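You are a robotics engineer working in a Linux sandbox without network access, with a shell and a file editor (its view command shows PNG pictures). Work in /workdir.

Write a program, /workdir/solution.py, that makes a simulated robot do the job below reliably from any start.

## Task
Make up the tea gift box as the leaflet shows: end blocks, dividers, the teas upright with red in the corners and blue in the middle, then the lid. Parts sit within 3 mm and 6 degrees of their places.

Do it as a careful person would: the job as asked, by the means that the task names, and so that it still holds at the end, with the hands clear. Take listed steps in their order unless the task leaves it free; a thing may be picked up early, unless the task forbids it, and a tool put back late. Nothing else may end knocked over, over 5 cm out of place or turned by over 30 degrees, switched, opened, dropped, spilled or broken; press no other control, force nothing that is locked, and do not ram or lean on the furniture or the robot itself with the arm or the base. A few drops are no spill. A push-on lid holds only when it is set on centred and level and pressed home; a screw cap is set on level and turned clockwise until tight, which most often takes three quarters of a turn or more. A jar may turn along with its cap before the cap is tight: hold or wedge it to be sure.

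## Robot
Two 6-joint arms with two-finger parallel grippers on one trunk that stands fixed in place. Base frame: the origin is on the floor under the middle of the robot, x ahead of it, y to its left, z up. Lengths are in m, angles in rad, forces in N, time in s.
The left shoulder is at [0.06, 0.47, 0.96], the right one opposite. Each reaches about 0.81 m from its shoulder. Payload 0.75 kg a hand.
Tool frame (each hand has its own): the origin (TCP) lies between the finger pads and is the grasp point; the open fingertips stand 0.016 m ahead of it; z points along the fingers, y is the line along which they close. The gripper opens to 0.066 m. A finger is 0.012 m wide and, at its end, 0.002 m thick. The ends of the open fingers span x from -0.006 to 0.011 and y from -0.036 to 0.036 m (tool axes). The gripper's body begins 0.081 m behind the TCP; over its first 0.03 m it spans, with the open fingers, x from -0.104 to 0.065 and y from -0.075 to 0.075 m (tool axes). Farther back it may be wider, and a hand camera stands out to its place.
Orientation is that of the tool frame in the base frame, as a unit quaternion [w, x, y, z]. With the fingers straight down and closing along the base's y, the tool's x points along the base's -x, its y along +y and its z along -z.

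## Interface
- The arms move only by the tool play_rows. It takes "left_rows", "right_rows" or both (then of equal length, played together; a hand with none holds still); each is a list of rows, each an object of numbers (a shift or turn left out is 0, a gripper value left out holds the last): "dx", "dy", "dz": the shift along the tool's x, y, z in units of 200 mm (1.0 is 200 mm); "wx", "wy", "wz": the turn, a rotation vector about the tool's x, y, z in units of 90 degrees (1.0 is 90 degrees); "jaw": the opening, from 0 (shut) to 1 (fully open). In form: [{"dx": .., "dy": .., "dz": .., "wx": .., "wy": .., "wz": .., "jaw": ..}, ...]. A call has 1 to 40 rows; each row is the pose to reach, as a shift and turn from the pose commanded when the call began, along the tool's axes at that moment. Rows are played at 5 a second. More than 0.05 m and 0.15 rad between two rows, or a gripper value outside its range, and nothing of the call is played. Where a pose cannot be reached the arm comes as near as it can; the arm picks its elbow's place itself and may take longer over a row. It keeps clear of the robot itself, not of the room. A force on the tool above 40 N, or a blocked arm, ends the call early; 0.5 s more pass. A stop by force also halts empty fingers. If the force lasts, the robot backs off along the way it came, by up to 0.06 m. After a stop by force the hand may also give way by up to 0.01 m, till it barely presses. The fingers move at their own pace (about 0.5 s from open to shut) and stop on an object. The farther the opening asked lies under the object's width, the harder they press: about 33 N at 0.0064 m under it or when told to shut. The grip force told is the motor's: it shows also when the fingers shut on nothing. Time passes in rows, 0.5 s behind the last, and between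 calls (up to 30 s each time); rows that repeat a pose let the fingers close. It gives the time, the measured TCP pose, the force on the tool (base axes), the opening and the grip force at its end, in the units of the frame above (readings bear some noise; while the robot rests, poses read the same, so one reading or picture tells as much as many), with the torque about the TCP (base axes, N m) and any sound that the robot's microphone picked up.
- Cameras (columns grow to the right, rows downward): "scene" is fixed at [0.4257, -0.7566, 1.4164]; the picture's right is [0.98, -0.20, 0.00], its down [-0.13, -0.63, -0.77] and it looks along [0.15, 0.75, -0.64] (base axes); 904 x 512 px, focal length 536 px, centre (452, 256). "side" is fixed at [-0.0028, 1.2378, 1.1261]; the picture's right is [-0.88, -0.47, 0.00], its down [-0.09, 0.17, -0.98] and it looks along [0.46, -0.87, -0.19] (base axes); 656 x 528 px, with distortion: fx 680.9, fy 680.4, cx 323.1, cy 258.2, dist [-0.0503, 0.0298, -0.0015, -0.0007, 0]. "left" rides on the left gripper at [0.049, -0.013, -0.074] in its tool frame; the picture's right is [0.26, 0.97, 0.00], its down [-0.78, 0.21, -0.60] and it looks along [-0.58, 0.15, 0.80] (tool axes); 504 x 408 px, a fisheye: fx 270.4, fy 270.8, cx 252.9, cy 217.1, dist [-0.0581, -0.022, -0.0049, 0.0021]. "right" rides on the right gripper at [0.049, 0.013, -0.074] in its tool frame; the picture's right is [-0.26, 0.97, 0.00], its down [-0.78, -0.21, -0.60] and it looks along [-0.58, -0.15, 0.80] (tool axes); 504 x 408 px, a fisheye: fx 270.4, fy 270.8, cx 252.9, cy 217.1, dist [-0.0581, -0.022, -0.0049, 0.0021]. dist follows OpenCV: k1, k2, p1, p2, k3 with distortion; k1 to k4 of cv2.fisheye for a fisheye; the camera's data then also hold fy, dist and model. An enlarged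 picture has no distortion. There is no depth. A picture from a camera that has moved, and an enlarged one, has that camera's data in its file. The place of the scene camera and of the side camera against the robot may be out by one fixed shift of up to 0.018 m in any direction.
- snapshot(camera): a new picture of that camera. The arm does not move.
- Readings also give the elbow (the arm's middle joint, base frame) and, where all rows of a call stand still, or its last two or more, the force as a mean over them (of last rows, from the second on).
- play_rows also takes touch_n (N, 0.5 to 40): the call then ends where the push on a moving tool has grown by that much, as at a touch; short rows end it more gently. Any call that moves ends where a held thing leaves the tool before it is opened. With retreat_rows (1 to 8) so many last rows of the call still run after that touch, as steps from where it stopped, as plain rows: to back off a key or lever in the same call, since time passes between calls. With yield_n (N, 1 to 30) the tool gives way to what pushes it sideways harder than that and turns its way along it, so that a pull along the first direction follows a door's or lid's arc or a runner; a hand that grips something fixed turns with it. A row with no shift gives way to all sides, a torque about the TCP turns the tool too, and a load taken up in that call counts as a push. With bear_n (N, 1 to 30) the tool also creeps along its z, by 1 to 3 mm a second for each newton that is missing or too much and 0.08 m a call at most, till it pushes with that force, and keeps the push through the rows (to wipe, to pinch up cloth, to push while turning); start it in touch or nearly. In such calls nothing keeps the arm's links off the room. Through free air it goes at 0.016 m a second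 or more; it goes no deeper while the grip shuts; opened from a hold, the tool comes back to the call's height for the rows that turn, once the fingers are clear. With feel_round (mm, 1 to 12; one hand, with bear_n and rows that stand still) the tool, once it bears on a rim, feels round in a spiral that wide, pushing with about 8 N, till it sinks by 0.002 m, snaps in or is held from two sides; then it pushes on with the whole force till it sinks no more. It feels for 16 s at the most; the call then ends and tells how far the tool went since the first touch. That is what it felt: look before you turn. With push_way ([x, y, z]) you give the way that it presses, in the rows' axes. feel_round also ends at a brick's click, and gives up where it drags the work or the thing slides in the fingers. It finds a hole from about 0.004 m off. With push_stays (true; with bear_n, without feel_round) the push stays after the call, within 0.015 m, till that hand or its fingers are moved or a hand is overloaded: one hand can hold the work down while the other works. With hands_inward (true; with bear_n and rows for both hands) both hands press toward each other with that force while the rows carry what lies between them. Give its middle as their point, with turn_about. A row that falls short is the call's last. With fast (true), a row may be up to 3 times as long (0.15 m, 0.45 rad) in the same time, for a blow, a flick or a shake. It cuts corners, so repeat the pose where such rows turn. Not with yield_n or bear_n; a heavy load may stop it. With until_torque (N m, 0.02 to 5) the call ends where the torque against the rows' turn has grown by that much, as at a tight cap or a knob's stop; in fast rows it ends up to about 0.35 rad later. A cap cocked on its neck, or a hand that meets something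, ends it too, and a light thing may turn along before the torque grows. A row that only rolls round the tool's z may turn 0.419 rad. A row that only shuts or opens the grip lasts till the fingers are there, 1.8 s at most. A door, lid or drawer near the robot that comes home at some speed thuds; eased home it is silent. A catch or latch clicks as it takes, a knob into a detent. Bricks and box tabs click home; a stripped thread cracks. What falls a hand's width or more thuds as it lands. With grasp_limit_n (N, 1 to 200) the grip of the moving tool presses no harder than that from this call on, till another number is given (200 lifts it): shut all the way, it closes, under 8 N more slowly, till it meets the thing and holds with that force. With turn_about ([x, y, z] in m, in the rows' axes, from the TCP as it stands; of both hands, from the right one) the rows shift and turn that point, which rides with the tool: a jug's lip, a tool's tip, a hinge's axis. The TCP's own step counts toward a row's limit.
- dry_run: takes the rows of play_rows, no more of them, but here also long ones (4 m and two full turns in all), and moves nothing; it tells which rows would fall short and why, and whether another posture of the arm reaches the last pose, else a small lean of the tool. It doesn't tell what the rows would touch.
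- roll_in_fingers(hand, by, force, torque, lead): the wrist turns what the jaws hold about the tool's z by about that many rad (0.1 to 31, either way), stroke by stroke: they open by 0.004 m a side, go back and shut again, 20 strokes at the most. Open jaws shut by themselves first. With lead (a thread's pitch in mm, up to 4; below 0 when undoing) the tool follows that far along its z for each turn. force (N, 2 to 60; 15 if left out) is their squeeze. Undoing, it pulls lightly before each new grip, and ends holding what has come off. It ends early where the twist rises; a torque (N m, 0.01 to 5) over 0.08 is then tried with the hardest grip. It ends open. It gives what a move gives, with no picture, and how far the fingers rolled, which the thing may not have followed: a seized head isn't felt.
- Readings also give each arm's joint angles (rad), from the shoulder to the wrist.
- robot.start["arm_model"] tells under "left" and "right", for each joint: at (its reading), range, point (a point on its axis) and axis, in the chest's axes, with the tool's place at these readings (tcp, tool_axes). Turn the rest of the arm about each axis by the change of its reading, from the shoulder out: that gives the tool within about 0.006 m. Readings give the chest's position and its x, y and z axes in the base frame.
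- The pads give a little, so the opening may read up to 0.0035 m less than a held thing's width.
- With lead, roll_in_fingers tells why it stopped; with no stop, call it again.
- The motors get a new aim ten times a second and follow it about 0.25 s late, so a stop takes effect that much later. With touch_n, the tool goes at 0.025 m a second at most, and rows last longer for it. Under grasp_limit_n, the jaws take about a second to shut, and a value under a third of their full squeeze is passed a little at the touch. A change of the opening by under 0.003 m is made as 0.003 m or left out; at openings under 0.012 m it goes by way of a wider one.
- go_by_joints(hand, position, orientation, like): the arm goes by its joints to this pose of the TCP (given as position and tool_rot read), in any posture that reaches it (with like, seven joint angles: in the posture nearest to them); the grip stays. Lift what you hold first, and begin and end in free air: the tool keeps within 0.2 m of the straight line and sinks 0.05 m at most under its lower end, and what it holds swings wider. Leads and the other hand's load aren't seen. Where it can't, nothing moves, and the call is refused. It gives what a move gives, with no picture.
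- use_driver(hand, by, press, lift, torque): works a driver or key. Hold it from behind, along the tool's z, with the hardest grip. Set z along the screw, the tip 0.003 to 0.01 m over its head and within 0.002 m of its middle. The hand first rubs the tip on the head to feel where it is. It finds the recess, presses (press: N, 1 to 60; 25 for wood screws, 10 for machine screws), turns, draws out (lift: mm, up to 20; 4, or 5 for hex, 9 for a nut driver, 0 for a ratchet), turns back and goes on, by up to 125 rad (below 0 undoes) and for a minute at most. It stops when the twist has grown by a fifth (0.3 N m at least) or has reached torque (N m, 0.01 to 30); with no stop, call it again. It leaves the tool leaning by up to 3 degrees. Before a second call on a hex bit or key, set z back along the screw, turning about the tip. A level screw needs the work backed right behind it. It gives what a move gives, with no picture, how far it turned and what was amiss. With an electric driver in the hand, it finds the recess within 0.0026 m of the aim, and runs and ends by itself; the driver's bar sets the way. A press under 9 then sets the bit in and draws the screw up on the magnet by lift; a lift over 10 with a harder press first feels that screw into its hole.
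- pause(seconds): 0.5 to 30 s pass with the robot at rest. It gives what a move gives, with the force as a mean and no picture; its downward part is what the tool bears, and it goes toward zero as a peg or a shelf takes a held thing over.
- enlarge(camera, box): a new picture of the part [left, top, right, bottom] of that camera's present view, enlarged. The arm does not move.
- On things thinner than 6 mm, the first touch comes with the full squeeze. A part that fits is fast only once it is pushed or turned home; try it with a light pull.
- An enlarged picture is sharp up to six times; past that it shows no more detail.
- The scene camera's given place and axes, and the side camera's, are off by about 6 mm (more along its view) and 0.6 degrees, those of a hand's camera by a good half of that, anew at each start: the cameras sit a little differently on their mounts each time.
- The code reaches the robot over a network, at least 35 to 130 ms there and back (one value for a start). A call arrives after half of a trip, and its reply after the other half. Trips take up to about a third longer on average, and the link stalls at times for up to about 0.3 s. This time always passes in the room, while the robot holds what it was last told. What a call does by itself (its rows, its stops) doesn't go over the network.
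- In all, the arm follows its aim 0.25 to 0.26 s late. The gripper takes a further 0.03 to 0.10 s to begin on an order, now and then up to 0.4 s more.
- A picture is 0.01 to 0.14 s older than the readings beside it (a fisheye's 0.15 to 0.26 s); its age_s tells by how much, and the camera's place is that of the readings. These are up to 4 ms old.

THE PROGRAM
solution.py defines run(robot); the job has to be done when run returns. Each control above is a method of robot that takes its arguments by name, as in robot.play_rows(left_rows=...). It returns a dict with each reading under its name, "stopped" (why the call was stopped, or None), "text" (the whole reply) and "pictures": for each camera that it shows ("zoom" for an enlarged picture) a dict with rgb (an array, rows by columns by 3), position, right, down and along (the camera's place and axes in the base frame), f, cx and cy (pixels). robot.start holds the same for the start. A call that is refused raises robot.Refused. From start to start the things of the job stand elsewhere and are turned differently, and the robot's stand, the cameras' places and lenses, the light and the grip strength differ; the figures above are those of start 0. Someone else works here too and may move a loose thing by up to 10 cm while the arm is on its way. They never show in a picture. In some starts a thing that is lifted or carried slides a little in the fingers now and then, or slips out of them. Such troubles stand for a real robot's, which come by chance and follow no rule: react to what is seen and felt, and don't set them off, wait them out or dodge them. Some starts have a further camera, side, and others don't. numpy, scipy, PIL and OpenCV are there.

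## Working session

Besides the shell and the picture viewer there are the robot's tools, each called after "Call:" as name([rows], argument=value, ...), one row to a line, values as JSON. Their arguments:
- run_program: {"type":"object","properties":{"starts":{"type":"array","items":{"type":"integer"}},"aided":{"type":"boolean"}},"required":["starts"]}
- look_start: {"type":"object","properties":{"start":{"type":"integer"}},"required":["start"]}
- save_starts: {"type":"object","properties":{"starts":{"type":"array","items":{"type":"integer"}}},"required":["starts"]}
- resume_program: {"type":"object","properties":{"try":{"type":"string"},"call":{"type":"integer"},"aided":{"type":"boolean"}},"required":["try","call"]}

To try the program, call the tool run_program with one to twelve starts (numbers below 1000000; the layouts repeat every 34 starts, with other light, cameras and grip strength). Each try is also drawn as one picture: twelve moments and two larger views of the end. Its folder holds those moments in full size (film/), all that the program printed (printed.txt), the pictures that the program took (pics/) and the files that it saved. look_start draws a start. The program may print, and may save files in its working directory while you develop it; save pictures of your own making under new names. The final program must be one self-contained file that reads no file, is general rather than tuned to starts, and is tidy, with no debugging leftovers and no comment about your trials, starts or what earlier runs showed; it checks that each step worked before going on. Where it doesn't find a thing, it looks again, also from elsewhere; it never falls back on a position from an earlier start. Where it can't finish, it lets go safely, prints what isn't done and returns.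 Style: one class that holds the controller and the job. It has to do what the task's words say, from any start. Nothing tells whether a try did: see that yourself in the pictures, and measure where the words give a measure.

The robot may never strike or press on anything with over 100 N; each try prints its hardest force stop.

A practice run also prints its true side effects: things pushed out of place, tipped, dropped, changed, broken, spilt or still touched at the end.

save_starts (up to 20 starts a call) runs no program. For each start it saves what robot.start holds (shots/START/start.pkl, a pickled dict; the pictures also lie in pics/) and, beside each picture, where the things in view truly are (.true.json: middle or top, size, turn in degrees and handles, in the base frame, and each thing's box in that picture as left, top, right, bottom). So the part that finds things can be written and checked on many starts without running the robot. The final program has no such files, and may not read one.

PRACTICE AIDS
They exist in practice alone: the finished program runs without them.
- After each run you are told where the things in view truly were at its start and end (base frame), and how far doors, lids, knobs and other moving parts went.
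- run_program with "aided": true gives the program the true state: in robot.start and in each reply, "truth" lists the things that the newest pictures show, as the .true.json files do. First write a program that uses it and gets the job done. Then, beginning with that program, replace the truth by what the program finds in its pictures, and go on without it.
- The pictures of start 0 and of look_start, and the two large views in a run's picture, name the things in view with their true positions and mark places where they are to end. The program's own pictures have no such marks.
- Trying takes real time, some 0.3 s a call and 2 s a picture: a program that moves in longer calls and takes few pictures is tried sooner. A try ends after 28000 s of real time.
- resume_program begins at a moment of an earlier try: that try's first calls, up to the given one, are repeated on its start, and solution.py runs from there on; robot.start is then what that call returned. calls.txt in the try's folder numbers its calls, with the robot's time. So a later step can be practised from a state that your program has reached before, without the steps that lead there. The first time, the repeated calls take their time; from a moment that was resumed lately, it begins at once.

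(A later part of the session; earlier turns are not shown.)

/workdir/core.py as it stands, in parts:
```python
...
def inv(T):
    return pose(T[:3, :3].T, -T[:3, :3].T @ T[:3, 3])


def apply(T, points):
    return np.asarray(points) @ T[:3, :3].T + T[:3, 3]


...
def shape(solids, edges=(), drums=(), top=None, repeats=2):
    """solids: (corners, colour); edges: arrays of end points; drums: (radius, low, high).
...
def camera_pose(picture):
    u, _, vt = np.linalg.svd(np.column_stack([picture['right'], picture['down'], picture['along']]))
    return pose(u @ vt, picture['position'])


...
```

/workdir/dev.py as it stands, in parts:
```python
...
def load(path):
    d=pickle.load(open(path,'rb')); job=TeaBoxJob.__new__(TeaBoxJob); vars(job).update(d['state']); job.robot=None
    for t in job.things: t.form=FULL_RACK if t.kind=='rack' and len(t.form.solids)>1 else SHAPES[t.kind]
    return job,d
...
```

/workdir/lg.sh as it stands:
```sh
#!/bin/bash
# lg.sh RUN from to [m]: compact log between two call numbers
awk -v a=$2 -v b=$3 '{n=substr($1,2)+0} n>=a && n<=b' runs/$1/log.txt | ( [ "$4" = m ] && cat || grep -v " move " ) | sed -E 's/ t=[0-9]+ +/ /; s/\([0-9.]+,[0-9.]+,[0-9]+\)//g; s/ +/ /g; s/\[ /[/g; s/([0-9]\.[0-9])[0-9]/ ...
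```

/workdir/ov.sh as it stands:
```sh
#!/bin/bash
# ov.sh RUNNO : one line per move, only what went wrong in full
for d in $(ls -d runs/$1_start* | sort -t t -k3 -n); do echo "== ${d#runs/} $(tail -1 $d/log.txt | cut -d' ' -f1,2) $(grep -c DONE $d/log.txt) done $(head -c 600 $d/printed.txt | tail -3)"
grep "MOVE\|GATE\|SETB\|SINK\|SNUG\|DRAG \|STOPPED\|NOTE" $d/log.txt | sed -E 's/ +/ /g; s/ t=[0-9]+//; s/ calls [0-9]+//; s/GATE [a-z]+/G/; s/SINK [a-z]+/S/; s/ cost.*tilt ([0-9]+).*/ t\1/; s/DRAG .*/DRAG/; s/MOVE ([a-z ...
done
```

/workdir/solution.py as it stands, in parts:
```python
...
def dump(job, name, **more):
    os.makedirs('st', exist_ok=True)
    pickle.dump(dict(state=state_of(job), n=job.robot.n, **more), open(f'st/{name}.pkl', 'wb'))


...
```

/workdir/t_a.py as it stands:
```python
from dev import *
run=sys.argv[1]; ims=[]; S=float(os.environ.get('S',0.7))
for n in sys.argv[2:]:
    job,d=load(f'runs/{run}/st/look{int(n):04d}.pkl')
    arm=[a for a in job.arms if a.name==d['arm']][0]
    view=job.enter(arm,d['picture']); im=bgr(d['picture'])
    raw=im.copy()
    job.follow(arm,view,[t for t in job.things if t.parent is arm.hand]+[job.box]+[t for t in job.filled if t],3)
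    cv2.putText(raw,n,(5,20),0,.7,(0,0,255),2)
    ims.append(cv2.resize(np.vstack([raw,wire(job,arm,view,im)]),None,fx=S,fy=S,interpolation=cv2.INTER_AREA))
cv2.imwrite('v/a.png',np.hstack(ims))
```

Call:
run_program(starts=[48,49,50,51,52,53,54,55,56,57,58,59], aided=true)

```text
start 48: the program ran to its end; ended at 340 s after 204 calls; force stops 0; side effects: none; picture: runs/023_start48/film.png
truly, at the start (base frame, m): tea gift box middle [0.555, 0.09, 0.76], turned -180.0 degrees; grooved end block middle [0.609, -0.116, 0.768], turned -68.0 degrees; grooved end block middle [0.487, -0.344, 0.768], turned 112.0 degrees; long divider middle [0.294, 0.33, 0.768], turned -83.0 degrees; cross divider middle [0.326, 0.334, 0.768], turned -83.0 degrees; long divider middle [0.358, 0.337, 0.768], turned -83.0 degrees; cross divider middle [0.39, 0.341, 0.768], turned -83.0 degrees; little tea carton middle [0.468, -0.425, 0.766], turned 119.0 degrees; tea tube middle [0.642, -0.425, 0.766], turned -135.0 degrees; little tea carton middle [0.537, -0.199, 0.766], turned 17.0 degrees; tea tube middle [0.312, -0.262, 0.766], turned 133.0 degrees; little tea carton middle [0.606, -0.283, 0.766], turned 83.0 degrees; tea tube middle [0.459, -0.166, 0.766], turned 24.0 degrees; little tea carton middle [0.345, 0.064, 0.766], turned -73.0 degrees; tea tube middle [0.421, -0.235, 0.766], turned 17.0 degrees; little tea carton middle [0.427, -0.028, 0.766], turned 167.0 degrees
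truly, at the end (base frame, m): tea gift box middle [0.497, 0.138, 0.76], turned 115.0 degrees; grooved end block middle [0.531, 0.068, 0.772], turned -64.0 degrees; grooved end block middle [0.464, 0.208, 0.772], turned 115.0 degrees; long divider middle [0.293, 0.33, 0.768], turned -83.0 degrees; cross divider middle [0.324, 0.334, 0.768], turned -83.0 degrees; long divider middle [0.479, 0.367, 0.758], turned 115.0 degrees; cross divider middle [0.388, 0.342, 0.768], turned -83.0 degrees; little tea carton middle [0.468, -0.425, 0.766], turned 119.0 degrees; tea tube middle [0.642, -0.425, 0.766], turned -135.0 degrees; little tea carton middle [0.537, -0.199, 0.766], turned 17.0 degrees; tea tube middle [0.312, -0.262, 0.766], turned 133.0 degrees; little tea carton middle [0.606, -0.283, 0.766], turned 83.0 degrees; tea tube middle [0.442, -0.154, 0.766], turned 35.0 degrees; little tea carton middle [0.345, 0.064, 0.766], turned -73.0 degrees; tea tube middle [0.421, -0.235, 0.766], turned 17.0 degrees; little tea carton middle [0.367, -0.113, 0.766], turned 140.0 degrees
Setback: a pose is beyond the left arm
Setback: a pose is beyond the left arm
Setback: a pose is beyond the left arm
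Setback: a pose is beyond the left arm
Setback: a pose is beyond the left arm
Setback: a pose is beyond the left arm
Setback: a pose is beyond the left arm
Setback: a pose is beyond the left arm
Setback: a pose is beyond the left arm
Not done, still to be put in: long, long, cross, cross, yellow, yellow, yellow, yellow, blue, red, red, red, red, lid

start 49: the program ran to its end; ended at 776 s after 614 calls; force stops 0; side effects: none; picture: runs/023_start49/film.png
truly, at the start (base frame, m): tea gift box middle [0.552, -0.014, 0.76], turned -169.0 degrees; grooved end block middle [0.571, -0.16, 0.768], turned -93.0 degrees; grooved end block middle [0.559, -0.231, 0.768], turned -77.0 degrees; long divider middle [0.362, 0.284, 0.768], turned -86.0 degrees; cross divider middle [0.394, 0.286, 0.768], turned -86.0 degrees; long divider middle [0.425, 0.288, 0.768], turned -86.0 degrees; cross divider middle [0.457, 0.29, 0.768], turned -86.0 degrees; little tea carton middle [0.586, -0.393, 0.766], turned 149.0 degrees; tea tube middle [0.399, -0.011, 0.766], turned -112.0 degrees; little tea carton middle [0.458, -0.162, 0.766], turned -147.0 degrees; tea tube middle [0.463, -0.338, 0.766], turned -111.0 degrees; little tea carton middle [0.359, -0.414, 0.766], turned -77.0 degrees; tea tube middle [0.541, -0.323, 0.766], turned -20.0 degrees; little tea carton middle [0.526, -0.468, 0.766], turned -129.0 degrees; tea tube middle [0.364, -0.315, 0.766], turned 14.0 degrees; little tea carton middle [0.377, -0.128, 0.766], turned -3.0 degrees
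truly, at the end (base frame, m): tea gift box middle [0.446, -0.037, 0.76], turned -177.0 degrees; grooved end block middle [0.369, -0.041, 0.772], turned -177.0 degrees; grooved end block middle [0.523, -0.034, 0.772], turned 2.0 degrees; long divider middle [0.444, -0.014, 0.762], turned 3.0 degrees; cross divider middle [0.422, -0.039, 0.762], turned -88.0 degrees; long divider middle [0.446, -0.061, 0.762], turned 3.0 degrees; cross divider middle [0.468, -0.037, 0.762], turned -87.0 degrees; little tea carton middle [0.395, 0.008, 0.77], turned -177.0 degrees; tea tube middle [0.399, -0.04, 0.77], turned -161.0 degrees; little tea carton middle [0.493, -0.083, 0.77], turned -178.0 degrees; tea tube middle [0.444, 0.01, 0.77], turned -70.0 degrees; little tea carton middle [0.446, -0.037, 0.77], turned -87.0 degrees; tea tube middle [0.449, -0.084, 0.77], turned 28.0 degrees; little tea carton middle [0.489, 0.01, 0.77], turned -87.0 degrees; tea tube middle [0.492, -0.037, 0.77], turned 33.0 degrees; little tea carton middle [0.4, -0.087, 0.77], turned -88.0 degrees
The gift box is made up.

start 50: the program ran to its end; ended at 851 s after 663 calls; force stops 0; side effects: none; picture: runs/023_start50/film.png
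truly, at the start (base frame, m): tea gift box middle [0.414, 0.073, 0.76], turned 170.0 degrees; grooved end block middle [0.675, 0.074, 0.768], turned 21.0 degrees; grooved end block middle [0.532, -0.174, 0.768], turned -76.0 degrees; long divider middle [0.291, 0.288, 0.768], turned -93.0 degrees; cross divider middle [0.323, 0.287, 0.768], turned -93.0 degrees; long divider middle [0.355, 0.285, 0.768], turned -93.0 degrees; cross divider middle [0.387, 0.284, 0.768], turned -93.0 degrees; little tea carton middle [0.412, -0.367, 0.766], turned 13.0 degrees; tea tube middle [0.687, -0.346, 0.766], turned -107.0 degrees; little tea carton middle [0.565, 0.049, 0.766], turned 72.0 degrees; tea tube middle [0.309, -0.091, 0.766], turned -158.0 degrees; little tea carton middle [0.642, -0.151, 0.766], turned -165.0 degrees; tea tube middle [0.391, -0.253, 0.766], turned 66.0 degrees; little tea carton middle [0.592, -0.073, 0.766], turned -79.0 degrees; tea tube middle [0.378, -0.491, 0.766], turned -90.0 degrees; little tea carton middle [0.466, -0.093, 0.766], turned 6.0 degrees
truly, at the end (base frame, m): tea gift box middle [0.382, 0.028, 0.76], turned -65.0 degrees; grooved end block middle [0.415, -0.042, 0.772], turned -65.0 degrees; grooved end block middle [0.351, 0.097, 0.772], turned 115.0 degrees; long divider middle [0.361, 0.017, 0.762], turned 115.0 degrees; cross divider middle [0.373, 0.049, 0.762], turned 25.0 degrees; long divider middle [0.404, 0.037, 0.762], turned 115.0 degrees; cross divider middle [0.392, 0.006, 0.762], turned 25.0 degrees; little tea carton middle [0.36, -0.036, 0.77], turned 115.0 degrees; tea tube middle [0.363, 0.07, 0.77], turned -31.0 degrees; little tea carton middle [0.445, 0.005, 0.77], turned 27.0 degrees; tea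 tube middle [0.424, 0.048, 0.77], turned -133.0 degrees; little tea carton middle [0.382, 0.028, 0.77], turned -155.0 degrees; tea tube middle [0.34, 0.007, 0.77], turned 99.0 degrees; little tea carton middle [0.404, 0.09, 0.77], turned -66.0 degrees; tea tube middle [0.402, -0.014, 0.77], turned 10.0 degrees; little tea carton middle [0.321, 0.05, 0.77], turned 25.0 degrees
Setback: the blue is not seen where it should be
Setback: the blue is not seen where it should be
Setback: the red does not go in
The gift box is made up.

start 51: the program ran to its end; ended at 303 s after 183 calls; force stops 0; side effects: none; picture: runs/023_start51/film.png
truly, at the start (base frame, m): tea gift box middle [0.412, -0.006, 0.76], turned 61.0 degrees; grooved end block middle [0.587, -0.17, 0.768], turned 77.0 degrees; grooved end block middle [0.59, -0.259, 0.768], turned 115.0 degrees; long divider middle [0.298, 0.221, 0.768], turned -85.0 degrees; cross divider middle [0.33, 0.224, 0.768], turned -85.0 degrees; long divider middle [0.362, 0.226, 0.768], turned -85.0 degrees; cross divider middle [0.394, 0.229, 0.768], turned -85.0 degrees; little tea carton middle [0.329, -0.297, 0.766], turned -66.0 degrees; tea tube middle [0.325, -0.224, 0.766], turned -50.0 degrees; little tea carton middle [0.353, -0.413, 0.766], turned 9.0 degrees; tea tube middle [0.574, -0.375, 0.766], turned 0.0 degrees; little tea carton middle [0.528, -0.441, 0.766], turned -152.0 degrees; tea tube middle [0.418, -0.274, 0.766], turned 12.0 degrees; little tea carton middle [0.451, -0.359, 0.766], turned 54.0 degrees; tea tube middle [0.43, -0.176, 0.766], turned 123.0 degrees; little tea carton middle [0.397, -0.492, 0.766], turned -77.0 degrees
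truly, at the end (base frame, m): tea gift box middle [0.371, 0.029, 0.76], turned 94.0 degrees; grooved end block middle [0.376, -0.048, 0.772], turned -86.0 degrees; grooved end block middle [0.367, 0.107, 0.772], turned 94.0 degrees; long divider middle [0.639, 0.098, 0.758], turned -14.0 degrees; cross divider middle [0.33, 0.224, 0.768], turned -85.0 degrees; long divider middle [0.362, 0.226, 0.768], turned -85.0 degrees; cross divider middle [0.394, 0.229, 0.768], turned -85.0 degrees; little tea carton middle [0.329, -0.297, 0.766], turned -66.0 degrees; tea tube middle [0.325, -0.224, 0.766], turned -50.0 degrees; little tea carton middle [0.353, -0.413, 0.766], turned 9.0 degrees; tea tube middle [0.574, -0.375, 0.766], turned 0.0 degrees; little tea carton middle [0.528, -0.441, 0.766], turned -152.0 degrees; tea tube middle [0.418, -0.274, 0.766], turned 12.0 degrees; little tea carton middle [0.451, -0.359, 0.766], turned 54.0 degrees; tea tube middle [0.431, -0.179, 0.766], turned 121.0 degrees; little tea carton middle [0.397, -0.492, 0.766], turned -77.0 degrees
Setback: a pose is beyond the left arm
Setback: a pose is beyond the left arm
Setback: a pose is beyond the left arm
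Setback: a pose is beyond the left arm
Setback: a pose is beyond the left arm
Setback: a pose is beyond the left arm
Setback: a pose is beyond the left arm
Setback: a pose is beyond the left arm
Setback: a pose is beyond the left arm
Not done, still to be put in: long, long, cross, cross, yellow, yellow, yellow, yellow, blue, red, red, red, red, lid

start 52: the program ran to its end; ended at 706 s after 600 calls; force stops 0; side effects: none; picture: runs/023_start52/film.png
truly, at the start (base frame, m): tea gift box middle [0.577, 0.152, 0.76], turned -147.0 degrees; grooved end block middle [0.4, 0.154, 0.768], turned -173.0 degrees; grooved end block middle [0.353, -0.187, 0.768], turned 141.0 degrees; long divider middle [0.311, 0.38, 0.768], turned -80.0 degrees; cross divider middle [0.343, 0.385, 0.768], turned -80.0 degrees; long divider middle [0.374, 0.391, 0.768], turned -80.0 degrees; cross divider middle [0.406, 0.396, 0.768], turned -80.0 degrees; little tea carton middle [0.34, -0.06, 0.766], turned 23.0 degrees; tea tube middle [0.325, -0.295, 0.766], turned -104.0 degrees; little tea carton middle [0.49, -0.397, 0.766], turned -133.0 degrees; tea tube middle [0.469, -0.307, 0.766], turned -55.0 degrees; little tea carton middle [0.544, -0.085, 0.766], turned 158.0 degrees; tea tube middle [0.331, 0.062, 0.766], turned -106.0 degrees; little tea carton middle [0.467, -0.12, 0.766], turned 77.0 degrees; tea tube middle [0.63, -0.011, 0.766], turned -126.0 degrees; little tea carton middle [0.629, -0.082, 0.766], turned 85.0 degrees
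truly, at the end (base frame, m): tea gift box middle [0.414, 0.068, 0.76], turned 60.0 degrees; grooved end block middle [0.453, 0.134, 0.772], turned 61.0 degrees; grooved end block middle [0.377, 0.0, 0.772], turned -120.0 degrees; long divider middle [0.393, 0.078, 0.762], turned -120.0 degrees; cross divider middle [0.425, 0.087, 0.762], turned -30.0 degrees; long divider middle [0.434, 0.055, 0.762], turned -120.0 degrees; cross divider middle [0.402, 0.046, 0.762], turned -30.0 degrees; little tea carton middle [0.43, 0.003, 0.77], turned 60.0 degrees; tea tube middle [0.456, 0.044, 0.77], turned -7.0 degrees; little tea carton middle [0.395, 0.131, 0.77], turned 150.0 degrees; tea tube middle [0.389, 0.026, 0.77], turned -17.0 degrees; little tea carton middle [0.412, 0.066, 0.77], turned 150.0 degrees; tea tube middle [0.371, 0.089, 0.77], turned -95.0 degrees; little tea carton middle [0.349, 0.05, 0.77], turned 150.0 degrees; tea tube middle [0.436, 0.108, 0.77], turned -102.0 degrees; little tea carton middle [0.476, 0.083, 0.77], turned 150.0 degrees
Setback: the yellow has moved
Setback: the lid does not go in
The gift box is made up.

start 53: the program ran to its end; ended at 853 s after 641 calls; force stops 0; side effects: none; picture: runs/023_start53/film.png
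truly, at the start (base frame, m): tea gift box middle [0.591, 0.019, 0.76], turned 69.0 degrees; grooved end block middle [0.382, 0.103, 0.768], turned 75.0 degrees; grooved end block middle [0.533, -0.17, 0.768], turned -60.0 degrees; long divider middle [0.288, 0.253, 0.768], turned -92.0 degrees; cross divider middle [0.32, 0.251, 0.768], turned -92.0 degrees; long divider middle [0.352, 0.25, 0.768], turned -92.0 degrees; cross divider middle [0.384, 0.249, 0.768], turned -92.0 degrees; little tea carton middle [0.641, -0.17, 0.766], turned 48.0 degrees; tea tube middle [0.432, -0.021, 0.766], turned 145.0 degrees; little tea carton middle [0.325, -0.268, 0.766], turned -80.0 degrees; tea tube middle [0.413, -0.119, 0.766], turned 124.0 degrees; little tea carton middle [0.397, -0.317, 0.766], turned 85.0 degrees; tea tube middle [0.317, -0.038, 0.766], turned 21.0 degrees; little tea carton middle [0.326, -0.398, 0.766], turned 44.0 degrees; tea tube middle [0.486, -0.388, 0.766], turned -163.0 degrees; little tea carton middle [0.346, -0.531, 0.766], turned -40.0 degrees
truly, at the end (base frame, m): tea gift box middle [0.355, 0.025, 0.76], turned 90.0 degrees; grooved end block middle [0.355, 0.102, 0.772], turned 90.0 degrees; grooved end block middle [0.357, -0.052, 0.772], turned -90.0 degrees; long divider middle [0.379, 0.025, 0.762], turned -89.0 degrees; cross divider middle [0.355, 0.048, 0.762], turned 0.0 degrees; long divider middle [0.332, 0.025, 0.762], turned -89.0 degrees; cross divider middle [0.356, 0.002, 0.762], turned 0.0 degrees; little tea carton middle [0.402, 0.074, 0.77], turned 90.0 degrees; tea tube middle [0.403, 0.026, 0.77], turned 131.0 degrees; little tea carton middle [0.404, -0.023, 0.77], turned 0.0 degrees; tea tube middle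 [0.356, -0.021, 0.77], turned 170.0 degrees; little tea carton middle [0.357, 0.025, 0.77], turned -180.0 degrees; tea tube middle [0.355, 0.073, 0.77], turned 6.0 degrees; little tea carton middle [0.308, 0.073, 0.77], turned 90.0 degrees; tea tube middle [0.306, 0.025, 0.77], turned -102.0 degrees; little tea carton middle [0.308, -0.022, 0.77], turned 90.0 degrees
The gift box is made up.

start 54: the program ran to its end; ended at 639 s after 526 calls; force stops 0; side effects: none; picture: runs/023_start54/film.png
truly, at the start (base frame, m): tea gift box middle [0.378, -0.144, 0.76], turned -87.0 degrees; grooved end block middle [0.515, -0.288, 0.768], turned 78.0 degrees; grooved end block middle [0.556, -0.667, 0.768], turned -44.0 degrees; long divider middle [0.301, 0.058, 0.768], turned -83.0 degrees; cross divider middle [0.332, 0.062, 0.768], turned -83.0 degrees; long divider middle [0.364, 0.066, 0.768], turned -83.0 degrees; cross divider middle [0.396, 0.07, 0.768], turned -83.0 degrees; little tea carton middle [0.532, -0.382, 0.766], turned -114.0 degrees; tea tube middle [0.349, -0.528, 0.766], turned 85.0 degrees; little tea carton middle [0.54, -0.202, 0.766], turned -19.0 degrees; tea tube middle [0.439, -0.605, 0.766], turned -16.0 degrees; little tea carton middle [0.602, -0.543, 0.766], turned -122.0 degrees; tea tube middle [0.61, -0.2, 0.766], turned -89.0 degrees; little tea carton middle [0.409, -0.417, 0.766], turned -57.0 degrees; tea tube middle [0.482, -0.529, 0.766], turned 2.0 degrees; little tea carton middle [0.325, -0.401, 0.766], turned 126.0 degrees
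truly, at the end (base frame, m): tea gift box middle [0.352, -0.151, 0.76], turned -88.0 degrees; grooved end block middle [0.349, -0.074, 0.772], turned 92.0 degrees; grooved end block middle [0.355, -0.226, 0.772], turned -87.0 degrees; long divider middle [0.328, -0.151, 0.762], turned -88.0 degrees; cross divider middle [0.35, -0.127, 0.762], turned -178.0 degrees; long divider middle [0.375, -0.149, 0.762], turned -88.0 degrees; cross divider middle [0.352, -0.173, 0.762], turned -178.0 degrees; little tea carton middle [0.398, -0.102, 0.77], turned 2.0 degrees; tea tube middle [0.303, -0.152, 0.77], turned 139.0 degrees; little tea carton middle [0.306, -0.2, 0.77], turned 93.0 degrees; tea tube middle [0.398, -0.15, 0.77], turned 54.0 degrees; little tea carton middle [0.352, -0.149, 0.77], turned -88.0 degrees; tea tube middle [0.352, -0.197, 0.77], turned -10.0 degrees; little tea carton middle [0.402, -0.195, 0.77], turned 2.0 degrees; tea tube middle [0.349, -0.104, 0.77], turned 79.0 degrees; little tea carton middle [0.302, -0.106, 0.77], turned -179.0 degrees
The gift box is made up.

start 55: the program ran to its end; ended at 812 s after 621 calls; force stops 0; side effects: none; picture: runs/023_start55/film.png
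truly, at the start (base frame, m): tea gift box middle [0.49, 0.121, 0.76], turned -103.0 degrees; grooved end block middle [0.515, -0.031, 0.768], turned -94.0 degrees; grooved end block middle [0.634, -0.103, 0.768], turned -87.0 degrees; long divider middle [0.285, 0.411, 0.768], turned -91.0 degrees; cross divider middle [0.317, 0.411, 0.768], turned -91.0 degrees; long divider middle [0.349, 0.41, 0.768], turned -91.0 degrees; cross divider middle [0.381, 0.41, 0.768], turned -91.0 degrees; little tea carton middle [0.453, -0.149, 0.766], turned -177.0 degrees; tea tube middle [0.512, -0.212, 0.766], turned 78.0 degrees; little tea carton middle [0.698, -0.335, 0.766], turned -165.0 degrees; tea tube middle [0.607, -0.271, 0.766], turned 5.0 degrees; little tea carton middle [0.383, -0.26, 0.766], turned 43.0 degrees; tea tube middle [0.378, -0.184, 0.766], turned 127.0 degrees; little tea carton middle [0.318, 0.035, 0.766], turned -45.0 degrees; tea tube middle [0.641, 0.026, 0.766], turned 32.0 degrees; little tea carton middle [0.499, -0.28, 0.766], turned 104.0 degrees
truly, at the end (base frame, m): tea gift box middle [0.379, -0.001, 0.76], turned -165.0 degrees; grooved end block middle [0.305, -0.021, 0.772], turned -165.0 degrees; grooved end block middle [0.453, 0.018, 0.772], turned 14.0 degrees; long divider middle [0.385, -0.024, 0.762], turned 15.0 degrees; cross divider middle [0.402, 0.005, 0.762], turned -76.0 degrees; long divider middle [0.373, 0.022, 0.762], turned 15.0 degrees; cross divider middle [0.356, -0.007, 0.762], turned -75.0 degrees; little tea carton middle [0.344, -0.058, 0.77], turned -165.0 degrees; tea tube middle [0.334, -0.015, 0.77], turned 57.0 degrees; little tea carton middle [0.412, 0.057, 0.77], turned -167.0 degrees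; tea tube middle [0.366, 0.044, 0.77], turned 58.0 degrees; little tea carton middle [0.379, 0.0, 0.77], turned 15.0 degrees; tea tube middle [0.391, -0.048, 0.77], turned 127.0 degrees; little tea carton middle [0.32, 0.032, 0.77], turned 15.0 degrees; tea tube middle [0.425, 0.011, 0.77], turned -118.0 degrees; little tea carton middle [0.435, -0.035, 0.77], turned 103.0 degrees
Setback: stopped in row 4 (right hand): the held thing left the tool; the commanded pose is now the measured one
The gift box is made up.

start 56: the program ran to its end; ended at 803 s after 642 calls; force stops 0; side effects: none; picture: runs/023_start56/film.png
truly, at the start (base frame, m): tea gift box middle [0.414, 0.158, 0.76], turned -84.0 degrees; grooved end block middle [0.559, -0.026, 0.768], turned -105.0 degrees; grooved end block middle [0.518, -0.083, 0.768], turned -85.0 degrees; long divider middle [0.345, 0.401, 0.768], turned -90.0 degrees; cross divider middle [0.377, 0.401, 0.768], turned -90.0 degrees; long divider middle [0.409, 0.401, 0.768], turned -90.0 degrees; cross divider middle [0.441, 0.401, 0.768], turned -90.0 degrees; little tea carton middle [0.532, -0.258, 0.766], turned -70.0 degrees; tea tube middle [0.406, -0.278, 0.766], turned 5.0 degrees; little tea carton middle [0.31, -0.07, 0.766], turned 100.0 degrees; tea tube middle [0.606, -0.217, 0.766], turned -120.0 degrees; little tea carton middle [0.442, -0.165, 0.766], turned -17.0 degrees; tea tube middle [0.515, -0.187, 0.766], turned 72.0 degrees; little tea carton middle [0.549, -0.328, 0.766], turned -140.0 degrees; tea tube middle [0.46, -0.369, 0.766], turned 142.0 degrees; little tea carton middle [0.35, 0.012, 0.766], turned -120.0 degrees
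truly, at the end (base frame, m): tea gift box middle [0.407, 0.001, 0.76], turned -65.0 degrees; grooved end block middle [0.375, 0.072, 0.772], turned 115.0 degrees; grooved end block middle [0.439, -0.067, 0.772], turned -66.0 degrees; long divider middle [0.427, 0.012, 0.762], turned -65.0 degrees; cross divider middle [0.396, 0.023, 0.762], turned 25.0 degrees; long divider middle [0.385, -0.008, 0.762], turned -65.0 degrees; cross divider middle [0.416, -0.019, 0.762], turned 25.0 degrees; little tea carton middle [0.468, -0.022, 0.77], turned 24.0 degrees; tea tube middle [0.385, 0.044, 0.77], turned 73.0 degrees; little tea carton middle [0.343, 0.025, 0.77], turned 115.0 degrees; tea tube middle [0.449, 0.022, 0.77], turned -95.0 degrees; little tea carton middle [0.406, 0.001, 0.77], turned 26.0 degrees; tea tube middle [0.425, -0.041, 0.77], turned 140.0 degrees; little tea carton middle [0.384, -0.06, 0.77], turned -65.0 degrees; tea tube middle [0.364, -0.018, 0.77], turned -178.0 degrees; little tea carton middle [0.43, 0.064, 0.77], turned -155.0 degrees
Setback: the yellow has moved
The gift box is made up.

start 57: the program ran to its end; ended at 718 s after 606 calls; force stops 0; side effects: none; picture: runs/023_start57/film.png
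truly, at the start (base frame, m): tea gift box middle [0.448, 0.064, 0.76], turned -71.0 degrees; grooved end block middle [0.649, 0.008, 0.768], turned -7.0 degrees; grooved end block middle [0.603, -0.105, 0.768], turned -89.0 degrees; long divider middle [0.353, 0.377, 0.768], turned -100.0 degrees; cross divider middle [0.385, 0.372, 0.768], turned -100.0 degrees; long divider middle [0.416, 0.366, 0.768], turned -100.0 degrees; cross divider middle [0.448, 0.361, 0.768], turned -100.0 degrees; little tea carton middle [0.374, -0.342, 0.766], turned -82.0 degrees; tea tube middle [0.587, -0.278, 0.766], turned 106.0 degrees; little tea carton middle [0.589, -0.181, 0.766], turned -111.0 degrees; tea tube middle [0.368, -0.109, 0.766], turned 141.0 degrees; little tea carton middle [0.712, -0.427, 0.766], turned -70.0 degrees; tea tube middle [0.52, -0.377, 0.766], turned -100.0 degrees; little tea carton middle [0.736, -0.228, 0.766], turned -15.0 degrees; tea tube middle [0.387, -0.241, 0.766], turned -5.0 degrees; little tea carton middle [0.522, -0.266, 0.766], turned -93.0 degrees
truly, at the end (base frame, m): tea gift box middle [0.435, 0.014, 0.76], turned -50.0 degrees; grooved end block middle [0.385, 0.073, 0.772], turned 130.0 degrees; grooved end block middle [0.483, -0.046, 0.772], turned -50.0 degrees; long divider middle [0.454, 0.028, 0.762], turned -51.0 degrees; cross divider middle [0.42, 0.031, 0.762], turned -140.0 degrees; long divider middle [0.417, -0.002, 0.762], turned -50.0 degrees; cross divider middle [0.45, -0.005, 0.762], turned -140.0 degrees; little tea carton middle [0.428, -0.054, 0.77], turned 39.0 degrees; tea tube middle [0.471, 0.045, 0.77], turned 145.0 degrees; little tea carton middle [0.501, 0.006, 0.77], turned -141.0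 degrees; tea tube middle [0.399, -0.017, 0.77], turned 145.0 degrees; little tea carton middle [0.435, 0.013, 0.77], turned -49.0 degrees; tea tube middle [0.465, -0.024, 0.77], turned -7.0 degrees; little tea carton middle [0.44, 0.081, 0.77], turned 40.0 degrees; tea tube middle [0.405, 0.048, 0.77], turned -24.0 degrees; little tea carton middle [0.368, 0.019, 0.77], turned 40.0 degrees
Setback: the red is not seen where it should be
The gift box is made up.

start 58: the program ran to its end; ended at 690 s after 587 calls; force stops 0; side effects: none; picture: runs/023_start58/film.png
truly, at the start (base frame, m): tea gift box middle [0.49, 0.12, 0.76], turned -90.0 degrees; grooved end block middle [0.329, 0.047, 0.768], turned 128.0 degrees; grooved end block middle [0.527, -0.032, 0.768], turned 69.0 degrees; long divider middle [0.304, 0.374, 0.768], turned -96.0 degrees; cross divider middle [0.335, 0.371, 0.768], turned -96.0 degrees; long divider middle [0.367, 0.368, 0.768], turned -96.0 degrees; cross divider middle [0.399, 0.364, 0.768], turned -96.0 degrees; little tea carton middle [0.575, -0.145, 0.766], turned -89.0 degrees; tea tube middle [0.608, -0.352, 0.766], turned 8.0 degrees; little tea carton middle [0.62, 0.07, 0.766], turned -149.0 degrees; tea tube middle [0.334, -0.069, 0.766], turned 56.0 degrees; little tea carton middle [0.403, -0.295, 0.766], turned 53.0 degrees; tea tube middle [0.514, -0.387, 0.766], turned -146.0 degrees; little tea carton middle [0.285, -0.149, 0.766], turned 24.0 degrees; tea tube middle [0.579, -0.263, 0.766], turned -60.0 degrees; little tea carton middle [0.421, -0.11, 0.766], turned -55.0 degrees
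truly, at the end (base frame, m): tea gift box middle [0.396, 0.045, 0.76], turned -100.0 degrees; grooved end block middle [0.383, -0.032, 0.772], turned -100.0 degrees; grooved end block middle [0.409, 0.12, 0.772], turned 79.0 degrees; long divider middle [0.372, 0.048, 0.762], turned -100.0 degrees; cross divider middle [0.399, 0.067, 0.762], turned -10.0 degrees; long divider middle [0.419, 0.039, 0.762], turned -100.0 degrees; cross divider middle [0.391, 0.02, 0.762], turned -10.0 degrees; little tea carton middle [0.358, 0.098, 0.77], turned -11.0 degrees; tea tube middle [0.348, 0.051, 0.77], turned 48.0 degrees; little tea carton middle [0.449, 0.084, 0.77], turned 169.0 degrees; tea tube middle [0.387, -0.003, 0.77], turned 75.0 degrees; little tea carton middle [0.395, 0.043, 0.77], turned 168.0 degrees; tea tube middle [0.403, 0.089, 0.77], turned -119.0 degrees; little tea carton middle [0.433, -0.011, 0.77], turned 80.0 degrees; tea tube middle [0.442, 0.037, 0.77], turned -19.0 degrees; little tea carton middle [0.34, 0.005, 0.77], turned -11.0 degrees
Setback: the blue has moved
Setback: the blue has moved
Setback: the blue does not go in
The gift box is made up.

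start 59: the program ran to its end; ended at 773 s after 614 calls; force stops 0; side effects: none; picture: runs/023_start59/film.png
truly, at the start (base frame, m): tea gift box middle [0.489, 0.178, 0.76], turned -3.0 degrees; grooved end block middle [0.519, -0.011, 0.768], turned -95.0 degrees; grooved end block middle [0.51, -0.083, 0.768], turned 106.0 degrees; long divider middle [0.314, 0.408, 0.768], turned -93.0 degrees; cross divider middle [0.346, 0.407, 0.768], turned -93.0 degrees; long divider middle [0.378, 0.405, 0.768], turned -93.0 degrees; cross divider middle [0.41, 0.404, 0.768], turned -93.0 degrees; little tea carton middle [0.424, -0.403, 0.766], turned -17.0 degrees; tea tube middle [0.518, 0.046, 0.766], turned -96.0 degrees; little tea carton middle [0.647, 0.105, 0.766], turned -59.0 degrees; tea tube middle [0.307, 0.012, 0.766], turned -8.0 degrees; little tea carton middle [0.386, -0.224, 0.766], turned -67.0 degrees; tea tube middle [0.699, -0.286, 0.766], turned 2.0 degrees; little tea carton middle [0.661, -0.073, 0.766], turned -50.0 degrees; tea tube middle [0.304, -0.068, 0.766], turned 8.0 degrees; little tea carton middle [0.523, -0.224, 0.766], turned 114.0 degrees
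truly, at the end (base frame, m): tea gift box middle [0.422, -0.06, 0.76], turned -99.0 degrees; grooved end block middle [0.435, 0.016, 0.772], turned 80.0 degrees; grooved end block middle [0.409, -0.136, 0.772], turned -99.0 degrees; long divider middle [0.399, -0.057, 0.762], turned -100.0 degrees; cross divider middle [0.426, -0.038, 0.762], turned 169.0 degrees; long divider middle [0.445, -0.065, 0.762], turned -100.0 degrees; cross divider middle [0.418, -0.084, 0.762], turned 170.0 degrees; little tea carton middle [0.369, -0.101, 0.77], turned 81.0 degrees; tea tube middle [0.468, -0.069, 0.77], turned -136.0 degrees; little tea carton middle [0.384, -0.005, 0.77], turned -100.0 degrees; tea tube middle [0.375, -0.053, 0.77], turned -17.0 degrees; little tea carton middle [0.421, -0.062, 0.77], turned -100.0 degrees; tea tube middle [0.43, -0.012, 0.77], turned 37.0 degrees; little tea carton middle [0.477, -0.024, 0.77], turned -10.0 degrees; tea tube middle [0.414, -0.107, 0.77], turned 29.0 degrees; little tea carton middle [0.459, -0.114, 0.77], turned 170.0 degrees
The gift box is made up.
```

```bash
cd /workdir; ./ov.sh 023 | cut -c1-230 | awk '/^==/{print; next} {print}' | head -90
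```

```text
== 023_start48 #204 t=340 3 done Setback: a pose is beyond the left arm
Setback: a pose is beyond the left arm
Not done, still to be put in: long, long, cross, cross, yellow, yellow, yellow, yellow, blue, red, red, red, red, lid
 stage-red DRAG
  #58 M blo r1 t28 | G 40 ok | NOTE survey right 1 ['yellow']
 DRAG blo DRAG
  #137 M lon l3 t7 | G 67 ok | G 54 X | G 54 X | G 54 X | SETBACK a pose is beyond the left arm
  #168 SNUG 0 | NOTE again 1 | SETBACK a pose is beyond the left arm
  #172 SNUG 0 | NOTE again 2 | SETBACK a pose is beyond the left arm
  #175 SNUG 0 | NOTE again 3 | SETBACK a pose is beyond the left arm
  #178 SNUG 0 | NOTE again 4 | SETBACK a pose is beyond the left arm
  #181 SNUG 0 | NOTE again 5 | SETBACK a pose is beyond the left arm
  #184 SNUG 0 | NOTE again 6 | SETBACK a pose is beyond the left arm
  #187 SNUG 0 | NOTE again 7 | SETBACK a pose is beyond the left arm
  #190 SNUG 0 | NOTE again 8 | SETBACK a pose is beyond the left arm
== 023_start49 #614 t=776 18 done The gift box is made up.
 stage-yel DRAG
  #57 M blo r0 t14 | G 40 ok | NOTE survey right 1 ['block']
 DRAG DRAG blo DRAG
  #151 M lon l2 t7 | G 67 X | G 67 ok | G 54 ok | S 5 ok
 lon cro cro stage-red DRAG yel yel yel yel blu red red red
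  #537 M red r11 t28 | G 60 ok | G 40 X | G 40 X | G 40 ok | S 17 ok
 lid
== 023_start50 #663 t=850 18 done Setback: the blue is not seen where it should be
Setback: the red does not go in
The gift box is made up.
 DRAG blo stage-blo blo
  #123 M lon l3 t14 | G 67 X | G 67 X | G 67 ok | G 54 ok | S 5 ok
 lon DRAG cro cro DRAG yel yel yel yel
  #398 M blu r10 t28 | G 60 ok | G 40 ok | SETBACK the blue is not seen where it should be | NOTE again 1 | G 60 ok | G 40 ok | SETBACK the blue is not seen where it should be | NOTE again 2
 blu
  #485 M red r13 t0 | G 60 ok | G 40 ok | S 13 X | SETBACK the red does not go in | NOTE again 1 | G 60 ok | G 40 X | G 40 ok | S 13 ok
 red red red lid
== 023_start51 #183 t=303 2 done Setback: a pose is beyond the left arm
Setback: a pose is beyond the left arm
Not done, still to be put in: long, long, cross, cross, yellow, yellow, yellow, yellow, blue, red, red, red, red, lid
 DRAG blo blo DRAG
  #102 M lon l2 t7 | G 67 ok | G 54 X | G 54 X | SETBACK a pose is beyond the left arm
  #132 SNUG 0 | NOTE again 1 | SETBACK a pose is beyond the left arm | NOTE survey right 1 ['box'] | NOTE again 2 | SETBACK a pose is beyond the left arm | NOTE again 3 | SETBACK a pose is beyond the left arm | NOTE again 4 | SETB
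== 023_start52 #600 t=706 17 done Setback: the yellow has moved
Setback: the lid does not go in
The gift box is made up.
 stage-blo DRAG blo
  #86 M blo r1 t20 | G 40 ok | NOTE survey right 1 ['blue'] | NOTE survey left 4 ['blue']
 DRAG lon lon cro cro
  #248 M yel lNone t7 | SETBACK the yellow has moved
 DRAG yel yel
  #323 M yel r8 t28 | G 60 ok | G 40 X | G 40 X | G 40 ok | S 9 ok
 yel blu red red red red
  #550 M lid l15 t14 | G X | SETBACK the lid does not go in | NOTE again 1 | S 23 ok | G ok
== 023_start53 #641 t=853 18 done The gift box is made up.
 stage-yel DRAG blo blo DRAG
  #128 M lon l2 t14 | G 67 ok | G 54 X | G 54 ok | S 5 ok
 SNUG
  #181 M lon l3 t14 | G 67 X | G 67 X | G 67 X | G 67 ok | G 54 ok | S 5 ok
 cro cro stage-yel DRAG yel yel
  #377 M yel r9 t21 | G 60 ok | G 40 X | G 40 ok | S 9 ok
 yel blu
  #478 M red r13 t0 | G 60 ok | G 40 X | G 40 X | G 40 ok | S 17 ok
 red red
  #576 M red r12 t35 | G 60 ok | G 40 X | G 40 ok | S 17 ok
 lid
== 023_start54 #526 t=639 16 done The gift box is made up.
 blo blo
  #82 M lon r3 t7 | G 67 ok | G 54 X | G 54 ok | S 5 ok
 lon cro cro yel yel yel yel blu red red
  #408 M red r14 t0 | G 60 ok | G 40 X | G 40 X | G 40 ok | S 17 ok
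  #450 M red r12 t7 | G 60 ok | G 40 X | G 40 X | G 40 ok | S 25 ok
 lid
== 023_start55 #621 t=812 18 done Setback: stopped in row 4 (right hand): the held thing left the tool; the commanded pose is now the measured one
The gift box is made up.
 DRAG blo
  #69 M blo rNone t21 | STOPPED stopped in row 4 (right hand): the held thing left the tool; the commanded pose is now the measured one | SETBACK stopped in row 4 (right hand): the held thing left the tool; the commanded pose is n
 stage-red DRAG blo
  #145 M lon l2 t7 | G 67 X | G 67 X | G 67 X | G 67 ok | G 54 ok | S 5 ok
  #197 M lon l3 t7 | G 67 X | G 67 ok | G 54 ok | S 5 ok
 cro cro DRAG yel yel yel stage-yel yel blu red red red red lid
== 023_start56 #642 t=803 18 done Setback: the yellow has moved
The gift box is made up.
 DRAG blo stage-blo blo SNUG
  #130 M lon l3 t7 | G 67 X | G 67 ok | G 54 ok | S 5 ok
  #172 M lon l2 t7 | G 67 X | G 67 ok | G 54 ok | S 5 ok
 cro
  #243 M cro l4 t7 | G 40 X | G 40 ok | S 5 ok
 stage-red DRAG
  #305 M yel r9 t7 | G 60 ok | G 40 X | G 40 ok | S 5 ok
 yel
  #377 M yel r8 t21 | SETBACK the yellow has moved
 yel yel blu red red
  #533 M red l14 t14 | G 60 ok | G 40 X | G 40 X | G 40 ok | S 25 ok
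```

```bash
cd /workdir; W=170 ./lg.sh 023_start48 128 168 | grep -v jaws; echo; W=170 ./lg.sh 023_start51 96 133 | grep -v jaws
```

```text
#129 look l box blo 
#131 look l box blo 
#137 look l box blo** 
#137 DRAGGED [-7.3 -0.4 0. 0. 0. 1.0]
#137 MOVE long left place 3 cost 0.3 tilt 7 [0.3 0.3]
#139 look l lon rac cro lon 
#141 look l lon rac? cro lon 
#145 look l lon rac cro | H [-0.0 -0.2 1.2 -0.0 -0.5 -0.0] S [-240.6 -13.1 72.6 1.2 0.3 -20.0]
#147 look l box lon blo** | H [0. -0.2 1.2 0.0 -0.5 0.0] S [-11.3 -3.1 73.5 -0.0 0.4 -0.4]
#149 look l lon box blo blo | H [0.0 -0.2 1.2 0.0 -0.5 0.0] S [-1.6 0.4 68.1 0.0 -4.3 0.3]
#153 look l lon box blo blo? | H [0.1 -0.2 1.2 0.0 -1.8 0.1] S [1.1 -0.1 58.6 -0.1 -3.9 0.8]
#153 GATE long 67 ok calls 6
#155 look l lon box blo blo | H [0.0 -0.3 1.2 0. -4.3 0.1] S [-0.5 -0.5 57.4 -0.4 -2.4 0.1 ]
#157 look l lon box blo blo | H [-0.3 -0.3 1.3 -0.0 -11.0 0.2] S [-2.3 2.4 54.3 0.0 0.3 1.0]
#157 GATE long 54 BLOCKED calls 4
#159 look l lon box blo | H [-0.3 -0.3 1.5 -0.0 -13.5 0.2] S [-0.4 0.7 56.6 0.3 -2.2 -0.3]
#161 look l lon* box blo | H [-0.3 -0.2 3.0 -0.2 -22.6 -0.0] S [-1.2 -0.6 49.9 -0.4 3.5 0.5 ]
#161 GATE long 54 BLOCKED calls 4
#163 look l lon box blo | H [-0.4 -0.2 3.4 -0.1 -25.1 -0.0] S [-1.5 1.5 59.0 0.3 -2.3 -0.0]
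#167 look l lon* box blo* | H [-2.8 -0.0 3.7 -0.6 -39.8 -0.4] S [-5.2 -0.4 44.6 -0.6 9.7 0.3]
#167 GATE long 54 BLOCKED calls 6
#167 SETBACK a pose is beyond the left arm
#168 STEP 2
#168 SNUG 0
#168 NOTE again 1

#96 look r box blo yel 
#102 look r box blo blo 
#102 DRAGGED [-3.0 -3.7 0. 0. 0. -0.6]
#102 MOVE long left place 2 cost 0.3 tilt 7 [0.3 0.2]
#105 look l lon rac cro lon 
#107 look l lon rac cro 
#111 look l lon rac cro | H [0.8 -0.4 0.6 -0.2 -0.9 0.0] S [-202.9 -38.7 72.4 1.1 0.8 2.1]
#113 look l box lon blo yel | H [0.9 -0.4 0.6 -0.1 -0.7 0.0] S [-1.2 -2.7 74.4 -0.0 0.3 0.5]
#115 look l lon box blo? blo yel | H [0.9 -0.4 0.6 -0.1 -0.8 0.1] S [-2.0 0.2 67.6 -0.2 -5.0 -0.0]
#121 look l lon box blo yel | H [1.5 -0.4 0.8 -0.1 -1.8 0.1] S [-1.6 0.9 57.8 -0.5 -4.0 0.8]
#121 GATE long 67 ok calls 8
#123 look l lon box blo? yel | H [1.4 -0.4 0.9 -0.1 -3.7 0.1] S [-4.0 -0.5 56.6 -0.4 -2.6 -0.4]
#125 look l lon* box blo? yel | H [1.5 -0.3 2.3 -0.2 -13.6 -0.0] S [-5.3 1.0 47.6 -0.1 4.2 0.4]
#125 GATE long 54 BLOCKED calls 4
#127 look l lon box blo red | H [0.5 -0.1 3.1 -0.1 -17.7 -0.2] S [-4.8 1. 57.3 0.2 0.0 -1.1 ]
#131 look l lon** box blo** | H [-8.7 -0.1 2.6 0.8 -42.5 1.1] S [-17.2 0.2 46.9 0.2 19.4 1.5]
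#131 GATE long 54 BLOCKED calls 6
#131 SETBACK a pose is beyond the left arm
#132 STEP 2
#132 SNUG 0
```

```bash
cd /workdir; S=0.6 python t_a.py 023_start48 149 153 157; cp v/a.png v/a1.png;  S=0.6 python t_a.py 023_start51 115 121 125; python -c "
import cv2,numpy as np
cv2.imwrite('v/a.png',np.hstack([cv2.imread('v/a1.png'),cv2.imread('v/a.png')]))"
```

```text
(no output)
```

View /workdir/v/a.png

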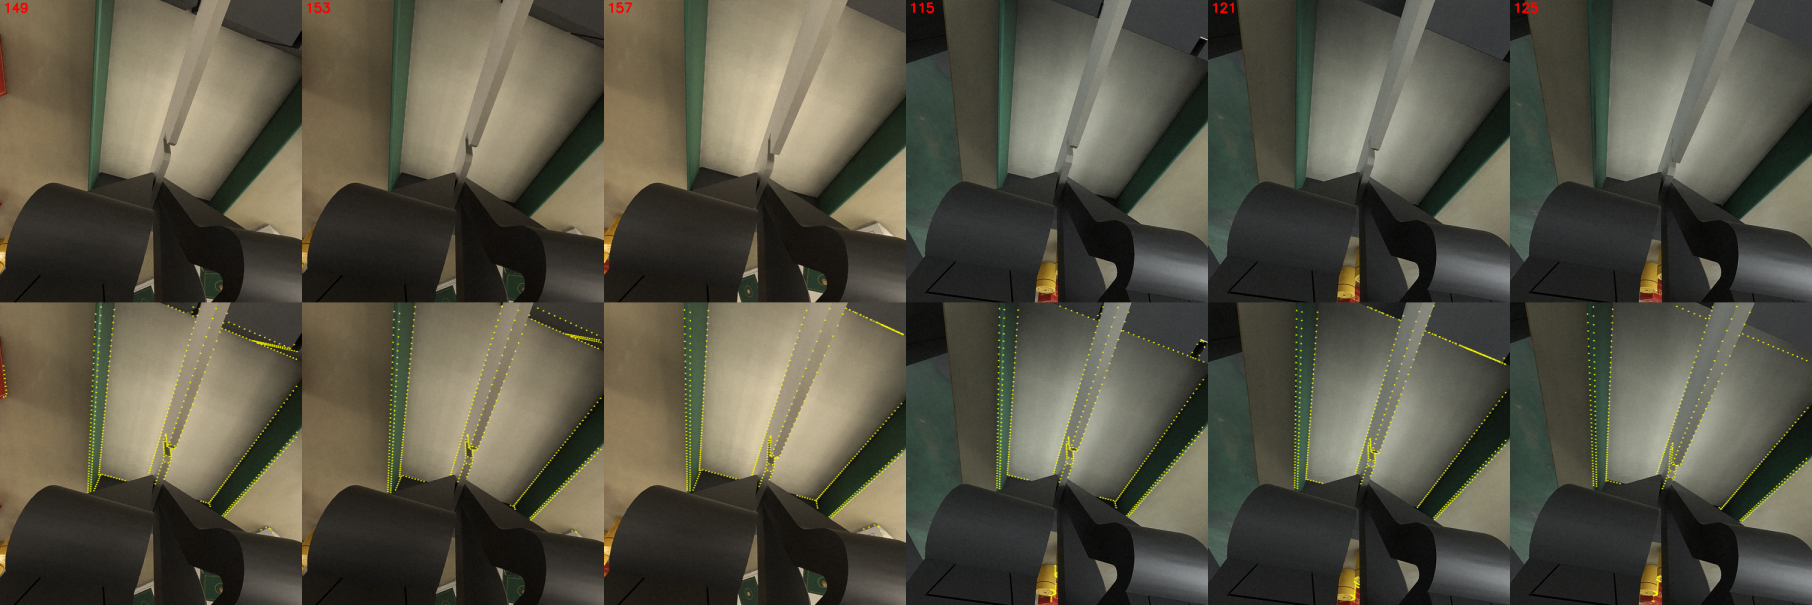

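```bash
cd /workdir; python - <<'E'
import pickle,glob,numpy as np
np.set_printoptions(precision=2,suppress=True)
for f in sorted(glob.glob('shots/*/start.pkl'))[:34]:
    s=pickle.load(open(f,'rb')); p=s['pictures']['scene']
    print(f.split('/')[1],np.array(p['position']),np.array(p['along']),round(p['f']),p['rgb'].shape[:2],'dist' in p,p.get('model'),'side' in s['pictures'])
E
cat > /tmp/exp1.py <<'E'


def run(robot):
    import pickle
    out={}
    out['full']=robot.snapshot(camera='scene')['pictures']['scene']
    p=out['full']
    P=np.array([0.497,0.138,0.79]); q=apply(inv(camera_pose(p)),P); u=q[:2]/q[2]*p['f']+[p['cx'],p['cy']]
    for h in (45,65):
        out[f'z{h}']=robot.enlarge(camera='scene',box=[int(u[0]-h),int(u[1]-h),int(u[0]+h),int(u[1]+h)])['pictures']['zoom']
    out['tall']=robot.enlarge(camera='left',box=[130,0,400,270])['pictures']['zoom']
    out['raw']=robot.snapshot(camera='left')['pictures']['left']
    for k,v in out.items(): print(k,v['rgb'].shape,v['f'],v['cx'],v['cy'])
    pickle.dump(out,open('out.pkl','wb'))
E
cp solution.py /tmp/sol_dev.py; cat core.py /tmp/exp1.py > solution.py
```

```text
0 [ 0.43 -0.76  1.42] [ 0.15  0.75 -0.64] 536 (512, 904) False None True
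1 [1.05 0.83 1.76] [-0.47 -0.55 -0.69] 667 (512, 904) False None True
10 [ 0.19 -1.17  1.69] [ 0.17  0.76 -0.63] 703 (512, 904) False None True
11 [0.02 1.1  1.57] [ 0.38 -0.74 -0.55] 703 (512, 904) False None True
12 [ 0.19 -0.76  1.52] [ 0.22  0.64 -0.74] 550 (512, 904) False None True
13 [-0.1  -0.55  1.82] [ 0.45  0.44 -0.78] 703 (512, 904) False None True
14 [ 0.04 -0.86  1.73] [ 0.27  0.58 -0.77] 566 (512, 904) False None True
15 [-0.05 -1.35  1.95] [ 0.25  0.73 -0.64] 703 (512, 904) False None True
16 [0.82 0.7  1.49] [-0.4  -0.57 -0.72] 500 (512, 904) False None True
17 [-0.16 -1.26  2.03] [ 0.29  0.67 -0.68] 703 (512, 904) False None True
18 [1.02 0.58 1.51] [-0.56 -0.43 -0.71] 510 (512, 904) False None True
19 [ 0.13 -0.87  1.49] [ 0.32  0.67 -0.67] 557 (512, 904) False None True
2 [ 0.75 -0.68  1.56] [-0.34  0.59 -0.73] 539 (512, 904) False None True
20 [-0.02  0.13  1.63] [ 0.41 -0.32 -0.86] 517 (512, 904) False None True
21 [0.36 0.86 1.46] [ 0.12 -0.75 -0.65] 526 (512, 904) False None True
22 [ 0.09 -0.75  1.73] [ 0.22  0.58 -0.79] 531 (512, 904) False None True
23 [ 0.26 -0.61  1.73] [ 0.18  0.54 -0.82] 590 (512, 904) False None True
24 [ 0.67 -0.7   1.48] [-0.28  0.68 -0.68] 542 (512, 904) False None True
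25 [0.24 0.82 1.48] [ 0.29 -0.69 -0.66] 523 (512, 904) False None True
26 [0.19 0.85 1.42] [ 0.28 -0.74 -0.61] 528 (512, 904) False None True
27 [ 1.16 -0.21  1.57] [-0.66  0.31 -0.68] 659 (512, 904) False None True
28 [ 0.47 -0.68  1.59] [-0.12  0.64 -0.76] 491 (512, 904) False None True
29 [-0.17  1.11  2.13] [ 0.36 -0.62 -0.7 ] 703 (512, 904) False None True
3 [0.94 0.47 1.56] [-0.49 -0.42 -0.77] 461 (512, 904) False None True
30 [-0.18  0.39  1.47] [ 0.58 -0.46 -0.67] 659 (512, 904) False None True
31 [0.36 0.89 1.45] [ 0.08 -0.78 -0.62] 576 (512, 904) False None True
32 [ 0.35 -0.73  1.68] [ 0.13  0.54 -0.83] 579 (512, 904) False None True
33 [-0.07  0.72  1.86] [ 0.37 -0.54 -0.76] 703 (512, 904) False None True
34 [ 0.27 -0.75  1.76] [ 0.17  0.61 -0.77] 628 (512, 904) False None True
35 [1.15 0.49 1.92] [-0.51 -0.3  -0.81] 694 (512, 904) False None True
36 [ 0.18 -0.76  2.  ] [ 0.18  0.51 -0.84] 703 (512, 904) False None True
37 [0.37 0.75 1.44] [ 0.1  -0.71 -0.7 ] 626 (512, 904) False None True
38 [ 0.04 -0.58  1.61] [ 0.31  0.51 -0.8 ] 534 (512, 904) False None True
39 [ 0.59 -0.59  1.64] [-0.16  0.55 -0.82] 502 (512, 904) False None True
```

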